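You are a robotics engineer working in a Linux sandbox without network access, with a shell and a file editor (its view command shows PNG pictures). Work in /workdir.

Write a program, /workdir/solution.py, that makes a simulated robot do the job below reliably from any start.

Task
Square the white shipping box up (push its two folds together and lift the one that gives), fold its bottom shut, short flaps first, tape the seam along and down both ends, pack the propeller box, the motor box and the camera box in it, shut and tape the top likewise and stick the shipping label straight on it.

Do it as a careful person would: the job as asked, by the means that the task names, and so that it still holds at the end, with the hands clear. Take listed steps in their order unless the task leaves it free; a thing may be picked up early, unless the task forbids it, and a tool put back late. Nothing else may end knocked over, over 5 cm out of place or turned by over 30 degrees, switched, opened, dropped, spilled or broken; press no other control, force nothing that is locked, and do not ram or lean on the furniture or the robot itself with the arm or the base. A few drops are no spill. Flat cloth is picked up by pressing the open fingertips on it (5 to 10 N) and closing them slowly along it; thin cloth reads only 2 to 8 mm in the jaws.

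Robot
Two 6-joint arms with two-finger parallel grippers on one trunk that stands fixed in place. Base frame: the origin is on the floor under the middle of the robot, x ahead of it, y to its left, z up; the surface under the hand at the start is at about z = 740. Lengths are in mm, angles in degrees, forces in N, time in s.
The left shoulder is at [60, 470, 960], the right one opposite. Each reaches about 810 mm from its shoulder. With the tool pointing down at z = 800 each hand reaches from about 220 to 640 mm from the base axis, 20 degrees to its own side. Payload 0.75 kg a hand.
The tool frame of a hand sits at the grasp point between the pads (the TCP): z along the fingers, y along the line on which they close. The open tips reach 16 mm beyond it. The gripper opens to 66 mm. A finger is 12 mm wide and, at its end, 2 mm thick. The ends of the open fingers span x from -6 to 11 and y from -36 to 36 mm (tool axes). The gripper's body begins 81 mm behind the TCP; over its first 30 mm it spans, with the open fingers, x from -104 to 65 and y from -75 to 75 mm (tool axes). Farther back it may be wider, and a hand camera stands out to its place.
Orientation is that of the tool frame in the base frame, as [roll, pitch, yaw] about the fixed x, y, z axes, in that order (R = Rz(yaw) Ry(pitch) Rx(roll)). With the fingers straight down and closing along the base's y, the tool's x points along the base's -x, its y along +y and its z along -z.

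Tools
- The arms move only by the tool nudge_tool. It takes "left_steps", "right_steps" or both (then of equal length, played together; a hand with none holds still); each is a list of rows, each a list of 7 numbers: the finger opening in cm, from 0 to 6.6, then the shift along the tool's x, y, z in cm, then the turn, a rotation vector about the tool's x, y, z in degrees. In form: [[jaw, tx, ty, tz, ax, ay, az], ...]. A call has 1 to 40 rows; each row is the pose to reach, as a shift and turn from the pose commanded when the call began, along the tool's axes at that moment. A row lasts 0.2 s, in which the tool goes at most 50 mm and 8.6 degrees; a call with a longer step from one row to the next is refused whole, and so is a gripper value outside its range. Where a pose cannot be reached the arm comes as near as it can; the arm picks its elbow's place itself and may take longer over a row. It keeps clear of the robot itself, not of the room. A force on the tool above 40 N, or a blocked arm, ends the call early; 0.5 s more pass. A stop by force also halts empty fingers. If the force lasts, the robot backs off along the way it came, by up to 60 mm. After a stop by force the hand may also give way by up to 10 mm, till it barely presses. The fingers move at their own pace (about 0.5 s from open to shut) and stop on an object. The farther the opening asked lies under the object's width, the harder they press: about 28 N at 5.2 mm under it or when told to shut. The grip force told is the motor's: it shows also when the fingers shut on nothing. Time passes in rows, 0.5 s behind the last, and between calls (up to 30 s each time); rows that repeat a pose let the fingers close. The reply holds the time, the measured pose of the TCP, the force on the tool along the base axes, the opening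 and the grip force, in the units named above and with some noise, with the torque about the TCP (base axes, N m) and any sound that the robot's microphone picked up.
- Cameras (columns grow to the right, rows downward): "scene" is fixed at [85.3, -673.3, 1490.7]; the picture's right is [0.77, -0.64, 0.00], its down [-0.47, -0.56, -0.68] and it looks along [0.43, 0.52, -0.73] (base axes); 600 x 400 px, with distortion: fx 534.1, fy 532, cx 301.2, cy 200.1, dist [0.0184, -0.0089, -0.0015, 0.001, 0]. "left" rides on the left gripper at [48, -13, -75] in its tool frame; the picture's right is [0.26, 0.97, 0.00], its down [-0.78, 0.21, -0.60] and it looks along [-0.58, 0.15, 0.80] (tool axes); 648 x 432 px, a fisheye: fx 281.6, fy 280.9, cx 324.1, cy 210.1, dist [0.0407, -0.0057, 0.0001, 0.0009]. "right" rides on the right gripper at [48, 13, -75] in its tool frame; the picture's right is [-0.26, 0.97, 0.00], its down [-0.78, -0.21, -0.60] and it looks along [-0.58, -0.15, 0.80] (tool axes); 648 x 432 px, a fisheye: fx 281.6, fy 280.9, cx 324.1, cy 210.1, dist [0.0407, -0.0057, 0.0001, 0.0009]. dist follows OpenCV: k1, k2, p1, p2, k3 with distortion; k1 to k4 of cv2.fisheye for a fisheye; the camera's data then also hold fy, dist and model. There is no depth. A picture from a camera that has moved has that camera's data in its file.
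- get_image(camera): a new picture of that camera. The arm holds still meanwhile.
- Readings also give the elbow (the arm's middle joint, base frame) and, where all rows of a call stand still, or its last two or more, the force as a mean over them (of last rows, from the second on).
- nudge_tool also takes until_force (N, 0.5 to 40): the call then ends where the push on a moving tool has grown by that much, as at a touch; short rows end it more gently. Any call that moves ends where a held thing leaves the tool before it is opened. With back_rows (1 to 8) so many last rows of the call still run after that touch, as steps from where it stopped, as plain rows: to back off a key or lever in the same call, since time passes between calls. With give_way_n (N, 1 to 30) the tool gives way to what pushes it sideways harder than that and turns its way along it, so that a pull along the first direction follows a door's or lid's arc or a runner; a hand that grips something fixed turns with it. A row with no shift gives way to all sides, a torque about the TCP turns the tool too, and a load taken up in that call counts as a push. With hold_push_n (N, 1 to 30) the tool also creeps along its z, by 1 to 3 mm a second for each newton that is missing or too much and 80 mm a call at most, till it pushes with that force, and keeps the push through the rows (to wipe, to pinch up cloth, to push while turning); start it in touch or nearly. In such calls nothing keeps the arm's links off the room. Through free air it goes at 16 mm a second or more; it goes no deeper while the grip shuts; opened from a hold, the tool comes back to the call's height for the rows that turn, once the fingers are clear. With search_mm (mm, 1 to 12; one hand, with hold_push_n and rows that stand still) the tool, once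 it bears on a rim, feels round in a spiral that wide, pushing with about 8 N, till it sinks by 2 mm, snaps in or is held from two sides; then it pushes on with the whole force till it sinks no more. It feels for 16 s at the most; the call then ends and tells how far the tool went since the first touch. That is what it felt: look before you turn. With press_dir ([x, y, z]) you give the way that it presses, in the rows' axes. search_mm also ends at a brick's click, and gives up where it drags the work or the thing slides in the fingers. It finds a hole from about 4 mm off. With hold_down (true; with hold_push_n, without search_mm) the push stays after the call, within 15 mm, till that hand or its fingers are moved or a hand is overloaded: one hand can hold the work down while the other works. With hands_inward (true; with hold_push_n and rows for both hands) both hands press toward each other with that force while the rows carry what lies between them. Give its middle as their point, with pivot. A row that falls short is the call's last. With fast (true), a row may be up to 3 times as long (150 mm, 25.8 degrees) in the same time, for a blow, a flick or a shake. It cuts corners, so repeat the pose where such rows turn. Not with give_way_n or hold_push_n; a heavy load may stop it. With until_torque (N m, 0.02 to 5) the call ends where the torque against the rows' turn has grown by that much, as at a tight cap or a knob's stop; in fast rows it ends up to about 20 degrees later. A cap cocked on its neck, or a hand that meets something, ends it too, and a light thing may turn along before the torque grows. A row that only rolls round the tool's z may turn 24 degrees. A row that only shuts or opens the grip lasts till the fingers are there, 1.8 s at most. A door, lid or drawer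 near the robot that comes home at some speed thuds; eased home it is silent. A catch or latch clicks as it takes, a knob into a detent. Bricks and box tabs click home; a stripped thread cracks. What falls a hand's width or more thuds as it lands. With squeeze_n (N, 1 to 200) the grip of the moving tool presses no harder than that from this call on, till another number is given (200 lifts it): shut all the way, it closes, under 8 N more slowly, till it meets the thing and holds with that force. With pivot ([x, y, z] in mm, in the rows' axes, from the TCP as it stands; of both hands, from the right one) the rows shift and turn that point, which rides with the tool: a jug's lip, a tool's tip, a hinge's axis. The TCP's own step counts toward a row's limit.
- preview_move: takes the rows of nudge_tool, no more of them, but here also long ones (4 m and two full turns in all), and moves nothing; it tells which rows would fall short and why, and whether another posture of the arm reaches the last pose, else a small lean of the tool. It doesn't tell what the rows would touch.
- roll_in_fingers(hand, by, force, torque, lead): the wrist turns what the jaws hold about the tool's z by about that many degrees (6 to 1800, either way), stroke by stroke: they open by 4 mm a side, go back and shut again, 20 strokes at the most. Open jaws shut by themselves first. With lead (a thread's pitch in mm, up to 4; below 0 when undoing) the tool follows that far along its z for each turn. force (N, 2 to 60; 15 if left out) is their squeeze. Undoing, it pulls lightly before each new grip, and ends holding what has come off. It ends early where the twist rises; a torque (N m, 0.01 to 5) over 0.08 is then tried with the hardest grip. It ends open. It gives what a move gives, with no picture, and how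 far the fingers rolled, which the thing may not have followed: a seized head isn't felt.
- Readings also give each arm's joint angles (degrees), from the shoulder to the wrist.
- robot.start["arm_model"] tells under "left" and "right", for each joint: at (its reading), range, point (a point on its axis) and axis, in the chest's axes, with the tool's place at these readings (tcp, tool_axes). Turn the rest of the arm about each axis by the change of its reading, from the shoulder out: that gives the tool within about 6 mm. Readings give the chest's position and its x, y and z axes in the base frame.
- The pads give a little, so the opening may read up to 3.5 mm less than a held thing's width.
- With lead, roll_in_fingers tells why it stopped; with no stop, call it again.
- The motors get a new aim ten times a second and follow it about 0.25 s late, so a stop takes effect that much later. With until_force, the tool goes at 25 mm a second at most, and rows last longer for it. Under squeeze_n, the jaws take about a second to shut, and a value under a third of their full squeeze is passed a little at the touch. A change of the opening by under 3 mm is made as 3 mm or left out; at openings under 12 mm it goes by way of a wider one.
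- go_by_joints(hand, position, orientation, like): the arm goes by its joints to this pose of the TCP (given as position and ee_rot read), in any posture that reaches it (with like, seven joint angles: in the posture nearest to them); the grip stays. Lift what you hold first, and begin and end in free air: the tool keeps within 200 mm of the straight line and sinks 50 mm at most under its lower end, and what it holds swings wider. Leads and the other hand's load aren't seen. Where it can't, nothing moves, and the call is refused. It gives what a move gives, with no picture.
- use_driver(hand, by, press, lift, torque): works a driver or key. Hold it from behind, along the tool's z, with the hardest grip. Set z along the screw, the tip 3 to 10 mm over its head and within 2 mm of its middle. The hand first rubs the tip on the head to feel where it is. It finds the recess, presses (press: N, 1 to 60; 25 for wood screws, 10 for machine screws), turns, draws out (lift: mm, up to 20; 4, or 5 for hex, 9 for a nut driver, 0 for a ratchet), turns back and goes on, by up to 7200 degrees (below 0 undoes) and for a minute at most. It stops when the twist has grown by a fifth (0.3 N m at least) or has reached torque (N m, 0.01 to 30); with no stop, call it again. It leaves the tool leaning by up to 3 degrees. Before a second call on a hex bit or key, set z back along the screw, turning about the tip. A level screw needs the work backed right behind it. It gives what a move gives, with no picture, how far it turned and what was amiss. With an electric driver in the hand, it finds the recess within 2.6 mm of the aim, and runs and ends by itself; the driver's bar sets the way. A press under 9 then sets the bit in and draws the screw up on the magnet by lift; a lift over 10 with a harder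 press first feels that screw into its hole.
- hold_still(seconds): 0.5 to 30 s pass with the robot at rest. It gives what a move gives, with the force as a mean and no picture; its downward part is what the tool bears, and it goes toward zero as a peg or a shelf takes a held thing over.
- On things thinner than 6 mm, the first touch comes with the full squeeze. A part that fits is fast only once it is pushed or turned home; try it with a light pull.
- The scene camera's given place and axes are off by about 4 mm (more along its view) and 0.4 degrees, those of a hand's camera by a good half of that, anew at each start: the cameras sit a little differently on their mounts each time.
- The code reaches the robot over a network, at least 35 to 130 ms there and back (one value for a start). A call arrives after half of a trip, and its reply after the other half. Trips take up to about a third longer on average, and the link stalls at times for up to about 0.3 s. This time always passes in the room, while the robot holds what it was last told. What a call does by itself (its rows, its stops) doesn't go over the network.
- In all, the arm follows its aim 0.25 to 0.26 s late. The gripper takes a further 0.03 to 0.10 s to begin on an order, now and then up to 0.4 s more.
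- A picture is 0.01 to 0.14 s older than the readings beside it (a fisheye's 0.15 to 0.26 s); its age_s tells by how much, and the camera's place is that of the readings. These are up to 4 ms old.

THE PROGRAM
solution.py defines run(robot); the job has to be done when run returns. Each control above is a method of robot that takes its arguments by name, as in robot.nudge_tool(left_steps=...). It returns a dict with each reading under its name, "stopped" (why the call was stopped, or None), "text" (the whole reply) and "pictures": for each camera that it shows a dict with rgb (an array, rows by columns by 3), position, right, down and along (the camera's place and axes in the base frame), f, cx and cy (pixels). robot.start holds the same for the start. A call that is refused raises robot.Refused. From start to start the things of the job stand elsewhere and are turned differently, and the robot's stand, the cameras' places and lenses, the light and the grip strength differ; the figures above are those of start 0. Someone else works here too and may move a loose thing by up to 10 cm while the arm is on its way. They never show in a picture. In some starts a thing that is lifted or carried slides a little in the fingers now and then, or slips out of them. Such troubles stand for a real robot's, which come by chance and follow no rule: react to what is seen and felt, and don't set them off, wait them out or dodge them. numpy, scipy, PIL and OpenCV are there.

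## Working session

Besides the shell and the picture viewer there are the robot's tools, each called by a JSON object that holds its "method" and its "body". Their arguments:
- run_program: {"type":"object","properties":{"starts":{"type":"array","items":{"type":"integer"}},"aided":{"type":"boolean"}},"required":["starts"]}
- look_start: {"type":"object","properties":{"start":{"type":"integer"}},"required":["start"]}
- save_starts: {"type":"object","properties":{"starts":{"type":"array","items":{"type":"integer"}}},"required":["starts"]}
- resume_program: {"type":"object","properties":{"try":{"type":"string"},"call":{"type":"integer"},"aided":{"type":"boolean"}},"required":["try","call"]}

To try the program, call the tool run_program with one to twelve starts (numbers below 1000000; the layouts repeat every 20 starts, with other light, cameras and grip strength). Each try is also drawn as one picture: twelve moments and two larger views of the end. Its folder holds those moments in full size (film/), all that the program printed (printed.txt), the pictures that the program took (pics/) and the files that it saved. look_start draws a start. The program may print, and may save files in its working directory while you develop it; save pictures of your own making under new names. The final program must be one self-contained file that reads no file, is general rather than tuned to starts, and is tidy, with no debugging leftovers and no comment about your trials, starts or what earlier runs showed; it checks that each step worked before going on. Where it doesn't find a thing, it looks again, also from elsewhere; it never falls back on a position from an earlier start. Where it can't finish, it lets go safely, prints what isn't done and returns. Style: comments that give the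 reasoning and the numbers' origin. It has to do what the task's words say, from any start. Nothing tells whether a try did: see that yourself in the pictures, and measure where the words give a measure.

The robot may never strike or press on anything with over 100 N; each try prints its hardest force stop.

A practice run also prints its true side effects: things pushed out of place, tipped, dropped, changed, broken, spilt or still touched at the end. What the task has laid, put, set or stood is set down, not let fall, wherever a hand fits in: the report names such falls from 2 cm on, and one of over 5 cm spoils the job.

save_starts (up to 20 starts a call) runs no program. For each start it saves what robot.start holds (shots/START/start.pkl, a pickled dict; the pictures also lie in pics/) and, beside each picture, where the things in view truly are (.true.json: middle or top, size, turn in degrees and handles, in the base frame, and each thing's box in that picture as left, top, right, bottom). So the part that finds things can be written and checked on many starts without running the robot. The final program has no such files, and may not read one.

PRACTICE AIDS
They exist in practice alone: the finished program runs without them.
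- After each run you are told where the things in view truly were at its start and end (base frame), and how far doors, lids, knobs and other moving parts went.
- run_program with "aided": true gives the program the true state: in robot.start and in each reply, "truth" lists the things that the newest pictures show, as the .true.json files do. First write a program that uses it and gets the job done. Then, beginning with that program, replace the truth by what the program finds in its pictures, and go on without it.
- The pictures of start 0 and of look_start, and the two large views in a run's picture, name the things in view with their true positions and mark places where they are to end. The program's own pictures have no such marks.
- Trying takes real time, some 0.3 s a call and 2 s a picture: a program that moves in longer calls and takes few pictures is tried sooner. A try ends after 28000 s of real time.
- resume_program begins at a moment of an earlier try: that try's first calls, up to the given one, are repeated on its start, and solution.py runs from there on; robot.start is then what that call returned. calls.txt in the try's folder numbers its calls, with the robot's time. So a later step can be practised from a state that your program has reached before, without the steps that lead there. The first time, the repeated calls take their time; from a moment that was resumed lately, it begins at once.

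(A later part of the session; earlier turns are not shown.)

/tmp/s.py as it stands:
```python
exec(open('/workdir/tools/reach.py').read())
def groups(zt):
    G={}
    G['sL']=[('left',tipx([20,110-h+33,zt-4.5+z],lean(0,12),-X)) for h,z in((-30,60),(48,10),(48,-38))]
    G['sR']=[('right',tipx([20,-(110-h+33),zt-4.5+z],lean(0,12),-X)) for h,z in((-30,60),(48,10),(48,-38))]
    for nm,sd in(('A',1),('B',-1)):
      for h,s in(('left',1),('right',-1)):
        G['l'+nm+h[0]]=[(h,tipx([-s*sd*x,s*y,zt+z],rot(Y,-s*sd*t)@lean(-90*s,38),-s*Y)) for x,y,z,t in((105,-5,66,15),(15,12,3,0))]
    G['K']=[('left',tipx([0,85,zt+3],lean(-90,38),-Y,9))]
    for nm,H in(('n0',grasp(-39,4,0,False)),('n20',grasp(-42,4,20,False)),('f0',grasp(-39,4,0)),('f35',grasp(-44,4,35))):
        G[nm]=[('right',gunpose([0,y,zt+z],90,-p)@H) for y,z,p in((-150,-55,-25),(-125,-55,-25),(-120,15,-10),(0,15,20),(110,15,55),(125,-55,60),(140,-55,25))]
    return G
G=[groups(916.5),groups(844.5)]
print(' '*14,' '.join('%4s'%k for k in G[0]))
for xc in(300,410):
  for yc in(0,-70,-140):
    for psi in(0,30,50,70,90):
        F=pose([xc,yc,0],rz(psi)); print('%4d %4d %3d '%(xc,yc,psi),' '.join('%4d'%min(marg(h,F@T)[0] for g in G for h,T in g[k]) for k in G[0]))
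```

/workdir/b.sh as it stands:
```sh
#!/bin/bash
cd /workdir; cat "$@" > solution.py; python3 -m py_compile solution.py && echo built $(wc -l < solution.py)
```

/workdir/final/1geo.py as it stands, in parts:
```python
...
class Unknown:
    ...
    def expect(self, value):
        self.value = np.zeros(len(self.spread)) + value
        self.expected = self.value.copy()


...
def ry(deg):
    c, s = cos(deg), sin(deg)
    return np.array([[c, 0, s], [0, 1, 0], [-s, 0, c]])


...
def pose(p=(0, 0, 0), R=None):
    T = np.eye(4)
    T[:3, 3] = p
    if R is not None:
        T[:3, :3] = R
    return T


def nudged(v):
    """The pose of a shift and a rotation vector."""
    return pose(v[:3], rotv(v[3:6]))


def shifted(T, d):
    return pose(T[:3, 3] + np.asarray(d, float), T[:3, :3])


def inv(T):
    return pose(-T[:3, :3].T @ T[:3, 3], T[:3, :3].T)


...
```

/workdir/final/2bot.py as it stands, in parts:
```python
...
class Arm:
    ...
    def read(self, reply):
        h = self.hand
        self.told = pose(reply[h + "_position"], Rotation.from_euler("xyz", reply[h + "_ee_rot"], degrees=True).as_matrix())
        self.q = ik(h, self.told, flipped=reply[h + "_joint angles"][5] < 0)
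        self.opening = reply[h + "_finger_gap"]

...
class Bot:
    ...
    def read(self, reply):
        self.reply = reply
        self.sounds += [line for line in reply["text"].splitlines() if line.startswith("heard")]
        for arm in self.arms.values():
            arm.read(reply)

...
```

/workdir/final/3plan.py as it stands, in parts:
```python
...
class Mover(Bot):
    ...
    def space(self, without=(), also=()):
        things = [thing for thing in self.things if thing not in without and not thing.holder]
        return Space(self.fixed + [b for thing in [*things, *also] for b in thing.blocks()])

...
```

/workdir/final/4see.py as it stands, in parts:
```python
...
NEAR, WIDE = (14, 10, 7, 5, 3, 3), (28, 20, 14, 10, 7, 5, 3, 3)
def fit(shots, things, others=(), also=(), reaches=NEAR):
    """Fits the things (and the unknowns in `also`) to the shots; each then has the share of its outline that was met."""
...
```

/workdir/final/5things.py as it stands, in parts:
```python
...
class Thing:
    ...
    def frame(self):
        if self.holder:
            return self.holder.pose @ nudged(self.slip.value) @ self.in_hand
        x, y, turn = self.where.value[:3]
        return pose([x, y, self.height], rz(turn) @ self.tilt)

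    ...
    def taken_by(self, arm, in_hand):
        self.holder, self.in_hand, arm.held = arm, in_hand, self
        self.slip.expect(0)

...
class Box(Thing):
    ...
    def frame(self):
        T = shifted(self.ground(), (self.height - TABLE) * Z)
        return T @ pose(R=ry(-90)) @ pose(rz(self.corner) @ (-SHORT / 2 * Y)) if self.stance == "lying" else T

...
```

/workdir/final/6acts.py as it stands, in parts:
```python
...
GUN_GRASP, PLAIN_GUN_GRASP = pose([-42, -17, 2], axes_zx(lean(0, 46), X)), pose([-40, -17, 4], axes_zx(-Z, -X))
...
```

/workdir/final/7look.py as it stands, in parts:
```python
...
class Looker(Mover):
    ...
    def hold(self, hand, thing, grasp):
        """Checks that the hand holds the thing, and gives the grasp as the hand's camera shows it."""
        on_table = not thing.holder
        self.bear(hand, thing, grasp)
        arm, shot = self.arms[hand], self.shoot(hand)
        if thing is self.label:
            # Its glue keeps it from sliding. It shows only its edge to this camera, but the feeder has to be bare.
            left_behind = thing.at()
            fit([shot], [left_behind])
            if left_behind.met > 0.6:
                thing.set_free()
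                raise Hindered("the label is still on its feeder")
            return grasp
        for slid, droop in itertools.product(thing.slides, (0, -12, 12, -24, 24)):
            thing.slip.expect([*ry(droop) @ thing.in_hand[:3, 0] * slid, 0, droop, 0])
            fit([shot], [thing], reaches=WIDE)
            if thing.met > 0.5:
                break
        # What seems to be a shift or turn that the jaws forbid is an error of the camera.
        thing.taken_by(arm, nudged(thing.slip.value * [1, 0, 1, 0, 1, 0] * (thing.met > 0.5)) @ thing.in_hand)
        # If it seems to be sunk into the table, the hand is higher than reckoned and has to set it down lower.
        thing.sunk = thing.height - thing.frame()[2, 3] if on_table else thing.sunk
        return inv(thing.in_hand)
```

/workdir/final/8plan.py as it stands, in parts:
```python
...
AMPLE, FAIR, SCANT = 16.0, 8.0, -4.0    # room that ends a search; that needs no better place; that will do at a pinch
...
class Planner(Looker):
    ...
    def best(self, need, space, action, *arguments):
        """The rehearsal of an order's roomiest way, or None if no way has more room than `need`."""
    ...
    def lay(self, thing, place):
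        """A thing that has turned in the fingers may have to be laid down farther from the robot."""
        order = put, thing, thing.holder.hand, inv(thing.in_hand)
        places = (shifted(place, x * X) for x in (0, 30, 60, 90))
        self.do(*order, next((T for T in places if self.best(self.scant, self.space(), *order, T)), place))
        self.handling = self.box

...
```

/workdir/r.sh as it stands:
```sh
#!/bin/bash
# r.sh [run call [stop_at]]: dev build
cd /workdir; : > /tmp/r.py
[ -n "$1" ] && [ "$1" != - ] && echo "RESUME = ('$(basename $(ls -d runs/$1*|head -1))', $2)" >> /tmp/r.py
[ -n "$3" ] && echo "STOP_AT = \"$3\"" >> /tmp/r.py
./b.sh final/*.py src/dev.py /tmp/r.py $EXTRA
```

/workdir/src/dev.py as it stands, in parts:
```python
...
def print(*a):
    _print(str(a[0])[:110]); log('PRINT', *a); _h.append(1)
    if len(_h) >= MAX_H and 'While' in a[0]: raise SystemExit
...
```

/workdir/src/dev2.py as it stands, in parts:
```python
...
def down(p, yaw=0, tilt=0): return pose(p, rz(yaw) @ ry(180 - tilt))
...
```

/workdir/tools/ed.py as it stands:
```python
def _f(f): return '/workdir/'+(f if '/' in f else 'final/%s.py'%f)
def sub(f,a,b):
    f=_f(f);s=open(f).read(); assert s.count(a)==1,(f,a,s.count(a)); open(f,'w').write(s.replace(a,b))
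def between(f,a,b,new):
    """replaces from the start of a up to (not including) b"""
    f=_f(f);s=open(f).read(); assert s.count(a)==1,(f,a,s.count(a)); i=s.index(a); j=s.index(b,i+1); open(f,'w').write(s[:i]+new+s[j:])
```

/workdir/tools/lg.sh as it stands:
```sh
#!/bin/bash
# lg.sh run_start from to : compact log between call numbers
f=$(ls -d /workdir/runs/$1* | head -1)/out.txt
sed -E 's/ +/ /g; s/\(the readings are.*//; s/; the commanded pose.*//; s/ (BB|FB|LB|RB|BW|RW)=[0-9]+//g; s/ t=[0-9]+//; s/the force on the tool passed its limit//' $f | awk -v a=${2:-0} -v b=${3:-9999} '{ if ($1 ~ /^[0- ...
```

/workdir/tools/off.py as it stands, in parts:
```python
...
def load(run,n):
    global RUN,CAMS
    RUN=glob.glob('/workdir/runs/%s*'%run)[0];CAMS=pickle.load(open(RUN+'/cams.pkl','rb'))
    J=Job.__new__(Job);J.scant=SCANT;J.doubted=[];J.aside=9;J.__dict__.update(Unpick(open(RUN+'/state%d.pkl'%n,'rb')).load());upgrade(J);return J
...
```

```bash
cd /workdir; python3 - <<'E'
exec(open('/workdir/tools/ed.py').read())
sub('7look','''        for slid, droop in itertools.product(thing.slides, (0, -12, 12, -24, 24)):
            thing.slip.expect([*ry(droop) @ thing.in_hand[:3, 0] * slid, 0, droop, 0])
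            fit([shot], [thing], reaches=WIDE)
            if thing.met > 0.5:
                break
        # What seems to be a shift or turn that the jaws forbid is an error of the camera.
        thing.taken_by(arm, nudged(thing.slip.value * [1, 0, 1, 0, 1, 0] * (thing.met > 0.5)) @ thing.in_hand)
''','''        fits = []
        for slid, droop in itertools.product(thing.slides, (0, -12, 12, -24, 24)):
            thing.slip.expect([*ry(droop) @ thing.in_hand[:3, 0] * slid, 0, droop, 0])
            fit([shot], [thing], reaches=WIDE)
            # What seems to be a shift or turn that the jaws forbid is an error of the camera.
            fits.append((thing.met, thing.slip.value * [1, 0, 1, 0, 1, 0] * (thing.met > 0.5)))
            if thing.met > 0.5 and not slid:
                break
        thing.met, slip = max(fits, key=lambda pair: pair[0])
        thing.taken_by(arm, nudged(slip) @ thing.in_hand)
''')
E
grep -E "hold .* met 0\.[0-4]" runs/1[5-7]*/out.txt | sed -E 's/ +/ /g' | cut -c1-190
```

```text
runs/159_start44/out.txt: 97 hold propeller box [351.3 61.8 830.9] 179.9 met 0.26 | off [ 2.3 6.8 -0.1] yaw 173.0 tilt 2 moved [0. 0. 0.] [0. 0. 0.]
runs/163_start103/out.txt: 839 hold tape gun [ 438. -491.2 847.3] 2.7 met 0.34 | off [-0. 5.8 17.3] yaw 2.0 tilt 22 moved [0. 0. 0.] [0. 0. 0.]
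runs/165_start108/out.txt: 743 hold tape gun plate[29. 0. 0.] [ 414.5 -508. 844.3] 22.5 met 0.37 | off [-4.5 1. 15.3] yaw 22.0 tilt 24 moved [0. 0. 0.] [0. 0. 0.]
runs/165_start111/out.txt: 778 hold tape gun plate[29. 0. 0.] [ 548. -452.6 841.8] 3.0 met 0.32 | off [-3. -3.6 11.8] yaw 4.0 tilt 19 moved [0. 0. 0.] [0. 0. 0.]
runs/166_start115/out.txt: 720 hold tape gun plate[29. 0. 0.] [ 488.8 -486.4 841.8] 6.1 met 0.49 | off [-1.2 -0.4 14.8] yaw 6.0 tilt 20 moved [0. 0. 0.] [0. 0. 0.]
runs/166_start116/out.txt: 443 hold camera box [428.8 276.2 755.7] 0.4 met 0.08 | off [ -6.2 4.2 -31.3] yaw -174.0 tilt 1 moved [0. 0. 0.] [0. 0. 0.]
runs/166_start116/out.txt: 445 hold camera box [429.7 274.7 830.8] 0.1 met 0.07 | off [ -5.3 4.7 -31.2] yaw -174.0 tilt 1 moved [0. 0. 0.] [0. 0. 0.]
runs/166_start116/out.txt: 447 hold camera box [491.5 279.2 831.6] 89.6 met 0.05 | off [ -2.5 2.2 -32.4] yaw -84.0 tilt 2 moved [0. 0. 0.] [0. 0. 0.]
runs/169_start124/out.txt: 96 hold propeller box [350.5 59.7 831.2] 180.0 met 0.15 | off [0.5 4.7 0.2] yaw 178.0 tilt 0 moved [0. 0. 0.] [0. 0. 0.]
runs/169_start125/out.txt: 685 hold label [510. 243.4 919.2] 34.3 met 0.43 | off [-9. 0.4 -1.8] yaw -56.0 tilt 33 moved [0. 0. 0.] [0. 0. 0.]
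runs/169_start125/out.txt: 686 hold label [510. 243.4 919.3] 34.3 met 0.43 | off [-9. 0.4 -1.7] yaw -56.0 tilt 33 moved [0. 0. 0.] [0. 0. 0.]
runs/172_start130/out.txt: 635 hold tape gun plate[29. 0. 0.] [ 563.5 -245. 934.5] 133.7 met 0.03 | off [-16.5 -47. 57.5] yaw 89.0 tilt 106 moved [ 1.5 0. -0.8] [ 0. -0.4 0. ]
runs/172_start130/out.txt: 647 hold tape gun plate[29. 0. 0.] [ 538.2 -224.8 969.6] 150.1 met 0.05 | off [-28.8 -39.8 58.6] yaw 62.0 tilt 106 moved [ 1.5 0. -0.8] [ 0. -0.4 0. ]
runs/172_start130/out.txt: 653 hold tape gun plate[29. 0. 0.] [ 537.8 -225.2 969.4] 150.9 met 0.04 | off [-28.2 -40.2 59.4] yaw 62.0 tilt 106 moved [ 1.5 0. -0.8] [ 0. -0.4 0. ]
runs/172_start130/out.txt: 659 hold tape gun plate[29. 0. 0.] [ 538.3 -225.9 970.2] 150.6 met 0.03 | off [-28.7 -39.9 60.2] yaw 62.0 tilt 106 moved [ 1.5 0. -0.8] [ 0. -0.4 0. ]
runs/172_start130/out.txt: 663 hold tape gun plate[29. 0. 0.] [ 519.5 -253.9 1092.7] 164.3 met 0.04 | off [-27.5 -38.9 61.7] yaw 60.0 tilt 106 moved [0. 0. 0.] [0. 0. 0.]
runs/172_start130/out.txt: 665 hold tape gun plate[29. 0. 0.] [ 526.7 -520.3 930.8] 52.9 met 0.01 | off [-25.3 -30.3 59.8] yaw 52.0 tilt 52 moved [0. 0. 0.] [0. 0. 0.]
```

```bash
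cd /workdir; ./r.sh 172_start130 611 "stick the label on"
```

```text
built 2688
```

{"method": "resume_program", "body": {"try": "172_start130", "call": 611, "aided": true}}

```text
start 130: the program ran to its end; ended at 1159 s after 38 calls; force stops 1, the hardest at 40 N; side effects: parcel gun is still touched; picture: runs/173_start130/film.png
truly, at the start (base frame, mm): white shipping box middle [383.0, -180.0, 742.0], turned -90.0 degrees; propeller box middle [393.0, 55.0, 755.0], turned -88.0 degrees; white shipping box inside top [338.0, -180.0, 818.0], turned -90.0 degrees; motor box middle [300.0, 5.0, 760.0], turned -86.0 degrees; camera box middle [284.0, 125.0, 757.0], turned -41.0 degrees; shipping label middle [515.0, 85.0, 815.0], turned -90.0 degrees; white shipping box back wall middle [383.0, -330.0, 751.0], turned to 178.0 degrees (shut 90.0, open 0.0); white shipping box left wall middle [383.0, -145.0, 748.0], turned to 2.0 degrees (shut 90.0, open 0.0); white shipping box back top flap middle [472.0, -330.0, 751.0], turned to 0.0 degrees (shut 90.0, open 0.0); white shipping box back bottom flap middle [294.0, -330.0, 751.0], turned to 0.0 degrees (shut 90.0, open 0.0); white shipping box right wall middle [383.0, -365.0, 744.0], turned to 2.0 degrees (shut 90.0, open 0.0); white shipping box front top flap middle [472.0, -180.0, 742.0], turned to 0.0 degrees (shut 90.0, open 0.0); white shipping box front bottom flap middle [294.0, -180.0, 742.0], turned to 0.0 degrees (shut 90.0, open 0.0); white shipping box left top flap middle [468.0, -145.0, 748.0], turned to 0.0 degrees (shut 90.0, open 0.0); white shipping box left bottom flap middle [298.0, -145.0, 748.0], turned to 0.0 degrees (shut 90.0, open 0.0); white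 shipping box right top flap middle [468.0, -365.0, 744.0], turned to -0.0 degrees (shut 90.0, open 0.0)
truly, at the end (base frame, mm): white shipping box middle [346.0, -151.0, 792.0], turned 138.0 degrees; propeller box middle [430.0, -120.0, 762.0], turned -134.0 degrees; shipping label middle [515.0, 85.0, 815.0], turned -90.0 degrees; blue tape gun middle [284.0, -482.0, 964.0], turned -128.0 degrees; nose camera middle [282.0, 480.0, 750.0], turned -90.0 degrees; green clip-in battery middle [380.0, 447.0, 754.0], turned -90.0 degrees; purple flight controller middle [280.0, 550.0, 745.0], turned -90.0 degrees; top plate middle [383.0, 540.0, 747.0], turned -90.0 degrees; white shipping box front top flap middle [366.0, -128.0, 866.0], turned to 53.1 degrees (shut 90.0, open 0.0); speed controller deck middle [325.0, 660.0, 752.0], turned -90.0 degrees; red trainer propeller middle [531.0, 500.0, 750.0], turned 0.0 degrees; white shipping box left top flap middle [450.0, -143.0, 840.0], turned to 88.4 degrees (shut 90.0, open 0.0)
truly, parts that move: white shipping box back wall turns from 90 (shut) to 0 (open) degrees: 178 at the start, 49.5 to 178 on the way, 91.8 at the end; white shipping box left wall turns from 90 (shut) to 0 (open) degrees: 2 at the start, 2 to 130.5 on the way, 88.2 at the end; white shipping box back top flap turns from 90 (shut) to 0 (open) degrees: 0 at the start, -64.7 to 90.3 on the way, 53.2 at the end; white shipping box back bottom flap turns from 90 (shut) to 0 (open) degrees: 0 at the start, -0.9 to 90.4 on the way, 90 at the end; white shipping box right wall turns from 90 (shut) to 0 (open) degrees: 2 at the start, 2 to 130.5 on the way, 88.2 at the end; white shipping box front top flap turns from 90 (shut) to 0 (open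) degrees: 0 at the start, -66.5 to 90.3 on the way, 53.1 at the end; white shipping box front bottom flap turns from 90 (shut) to 0 (open) degrees: 0 at the start, -0.9 to 90.4 on the way, 90 at the end; white shipping box left top flap turns from 90 (shut) to 0 (open) degrees: 0 at the start, 0 to 144.7 on the way, 88.4 at the end
While trying to tape the top: the tape gun has slid in the fingers.
While trying to tape the top: no room to put the tape gun.
While trying to tape the top: no room to put the tape gun.
Giving up: could not tape the top. Not done: lay the tape gun ready; tape the top; stick the label on; put the
```

```bash
cd /workdir; W=190 tools/lg.sh 173_start130
```

```text
STEP 611 tape the top cpu=1
 611 pick tape g room 8 ()
 628 tape shippi room 16 (66, 25)
 643 hold tape gun plate[29. 0. 0.] [ 589.6 -194.7 855.7] 71.6 met 0.66 | off [ 9.6 1.3 -18.3] yaw 82.0 tilt 110 moved [-55.8 0. -72.3] [ 0. 19.9 0. ]
PRINT While trying to tape the top: the tape gun has slid in the fingers.
 645 put tape g room -16 ()
 put room -16
 -16 right table [ 466. -636. 780.]
 10 right things [ 523. -554. 959.] 51 [ 666. -409. 780.]
PRINT While trying to tape the top: no room to put the tape gun.
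 646 put tape g room -16 ()
 put room -16
 -16 right table [ 466. -636. 780.]
 10 right things [ 523. -554. 959.] 51 [ 666. -409. 780.]
PRINT While trying to tape the top: no room to put the tape gun.
PRINT Giving up: could not tape the top. Not done: lay the tape gun ready; tape the top; stick the label on; put the tape gun back.
 647 put tape g room -16 ()
 put room -16
 -16 right table [ 466. -636. 780.]
 10 right things [ 523. -554. 959.] 51 [ 666. -409. 780.]
END 649 cpu=4
```

```bash
cd /workdir; python3 - <<'E'
exec(open('/workdir/tools/ed.py').read())
sub('8plan','''        """A thing that has turned in the fingers may have to be laid down farther from the robot."""
''','''        """A thing that has turned in the fingers may have to go farther from the robot, or the hand may not get it quite down."""
''')
sub('8plan','''        places = (shifted(place, x * X) for x in (0, 30, 60, 90))
''','''        places = (shifted(place, [x, 0, z]) for z in range(0, 31, 6) for x in (0, 30, 60, 90))
''')
E
grep -n "def shifted" -A4 final/1geo.py; ./r.sh 172_start130 611 "stick the label on"
```

```text
106:def shifted(T, d):
107-    return pose(T[:3, 3] + np.asarray(d, float), T[:3, :3])
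108-
109-
110-def inv(T):
built 2688
```

{"method": "resume_program", "body": {"try": "172_start130", "call": 611, "aided": true}}

```text
start 130: the program ran to its end; ended at 1240 s after 77 calls; force stops 0; side effects: none; picture: runs/174_start130/film.png
truly, at the start (base frame, mm): white shipping box middle [383.0, -180.0, 742.0], turned -90.0 degrees; propeller box middle [393.0, 55.0, 755.0], turned -88.0 degrees; white shipping box inside top [338.0, -180.0, 818.0], turned -90.0 degrees; motor box middle [300.0, 5.0, 760.0], turned -86.0 degrees; camera box middle [284.0, 125.0, 757.0], turned -41.0 degrees; shipping label middle [515.0, 85.0, 815.0], turned -90.0 degrees; white shipping box back wall middle [383.0, -330.0, 751.0], turned to 178.0 degrees (shut 90.0, open 0.0); white shipping box left wall middle [383.0, -145.0, 748.0], turned to 2.0 degrees (shut 90.0, open 0.0); white shipping box back top flap middle [472.0, -330.0, 751.0], turned to 0.0 degrees (shut 90.0, open 0.0); white shipping box back bottom flap middle [294.0, -330.0, 751.0], turned to 0.0 degrees (shut 90.0, open 0.0); white shipping box right wall middle [383.0, -365.0, 744.0], turned to 2.0 degrees (shut 90.0, open 0.0); white shipping box front top flap middle [472.0, -180.0, 742.0], turned to 0.0 degrees (shut 90.0, open 0.0); white shipping box front bottom flap middle [294.0, -180.0, 742.0], turned to 0.0 degrees (shut 90.0, open 0.0); white shipping box left top flap middle [468.0, -145.0, 748.0], turned to 0.0 degrees (shut 90.0, open 0.0); white shipping box left bottom flap middle [298.0, -145.0, 748.0], turned to 0.0 degrees (shut 90.0, open 0.0); white shipping box right top flap middle [468.0, -365.0, 744.0], turned to -0.0 degrees (shut 90.0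, open 0.0)
truly, at the end (base frame, mm): white shipping box middle [348.0, -153.0, 792.0], turned 138.0 degrees; shipping label middle [515.0, 85.0, 815.0], turned -90.0 degrees; blue tape gun middle [531.0, -514.0, 769.0], turned 55.0 degrees; white shipping box left top flap middle [452.0, -144.0, 839.0], turned to 90.0 degrees (shut 90.0, open 0.0); white shipping box right top flap middle [343.0, -44.0, 839.0], turned to 90.0 degrees (shut 90.0, open 0.0); white shipping box right wall middle [314.0, -19.0, 792.0], turned to 88.2 degrees (shut 90.0, open 0.0); white shipping box left wall middle [481.0, -168.0, 792.0], turned to 88.2 degrees (shut 90.0, open 0.0); white shipping box front top flap middle [373.0, -124.0, 843.0], turned to 90.2 degrees (shut 90.0, open 0.0); leaflet middle [774.0, -245.0, 873.0], turned -90.0 degrees; white shipping box back top flap middle [421.0, -63.0, 843.0], turned to 90.3 degrees (shut 90.0, open 0.0); white shipping box back wall middle [447.0, -35.0, 792.0], turned to 91.8 degrees (shut 90.0, open 0.0)
truly, parts that move: white shipping box back wall turns from 90 (shut) to 0 (open) degrees: 178 at the start, 91.7 to 178 on the way, 91.8 at the end; white shipping box left wall turns from 90 (shut) to 0 (open) degrees: 2 at the start, 2 to 88.3 on the way, 88.2 at the end; white shipping box back top flap turns from 90 (shut) to 0 (open) degrees: 0 at the start, 0 to 90.3 on the way, 90.3 at the end; white shipping box back bottom flap turns from 90 (shut) to 0 (open) degrees: 0 at the start, 0 to 0 on the way, 0 at the end; white shipping box right wall turns from 90 (shut) to 0 (open) degrees: 2 at the start, 2 to 88.3 on the way, 88.2 at the end; white shipping box front top flap turns from 90 (shut) to 0 (open) degrees: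 0 at the start, 0 to 90.3 on the way, 90.2 at the end; white shipping box front bottom flap turns from 90 (shut) to 0 (open) degrees: 0 at the start, 0 to 0 on the way, 0 at the end; white shipping box left top flap turns from 90 (shut) to 0 (open) degrees: 0 at the start, 0 to 90.2 on the way, 90 at the end
```

```bash
cd /workdir; W=190 tools/lg.sh 174_start130
```

```text
STEP 611 tape the top cpu=0
 611 pick tape g room 8 ()
 625 tape shippi room 16 (66, 25)
 heard 640:rip 642:rip, rip, rip 646:rip 650:rip, rip, rip, rip 651:rip 656:rip 658:rip, rip, snap, rip 662:snap
 663 put tape g room 8 ()
 678 look on bottom [395.2 -94.3 47.8 92. ] fl [90. 90. 92. 90.] met 0.71 | off [-2.4 0.1 0.2] yaw 138.0 tilt 90 BT=90 FT=90 LT=90 LW=88 RT=90
 tape ############### ############### ##################################### facing 0.66 -0.48
STEP 688 stick the label on cpu=4
END 688 cpu=4
```

```bash
cd /workdir; cat > /tmp/a.py <<'E'
exec(open('/workdir/tools/off.py').read())
J=load('172_start130',611)
g=J.gun;place=g.frame();arm=J.arms['right']
for mv,dr in (([-55.8,0,-72.3],19.9),([-40,0,-55],17),([0,0,0],20),([0,0,0],30),([-30,0,-30],-20),([-50,0,-50],0)):
    g.holder=None;g.taken_by(arm,inv(GUN_GRASP@pose(mv,ry(dr))))
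    order=put,g,'right',inv(g.in_hand)
    out=None
    for z in range(0,31,6):
        for x in (0,30,60,90):
            b=J.best(SCANT,J.space(),*order,shifted(place,[x,0,z]))
            if b and not out: out=(x,z,round(b.room))
    print(mv,dr,out)
E
python3 /tmp/a.py; EXTRA="" ./r.sh
```

```text
[-55.8, 0, -72.3] 19.9 (0, 12, -4)
[-40, 0, -55] 17 (0, 6, -3)
[0, 0, 0] 20 (0, 24, -2)
[0, 0, 0] 30 None
[-30, 0, -30] -20 (0, 0, 8)
[-50, 0, -50] 0 (0, 0, 8)
built 2686
```

```bash
cd /workdir; cp -r final final_bak24
```

```text
(no output)
```

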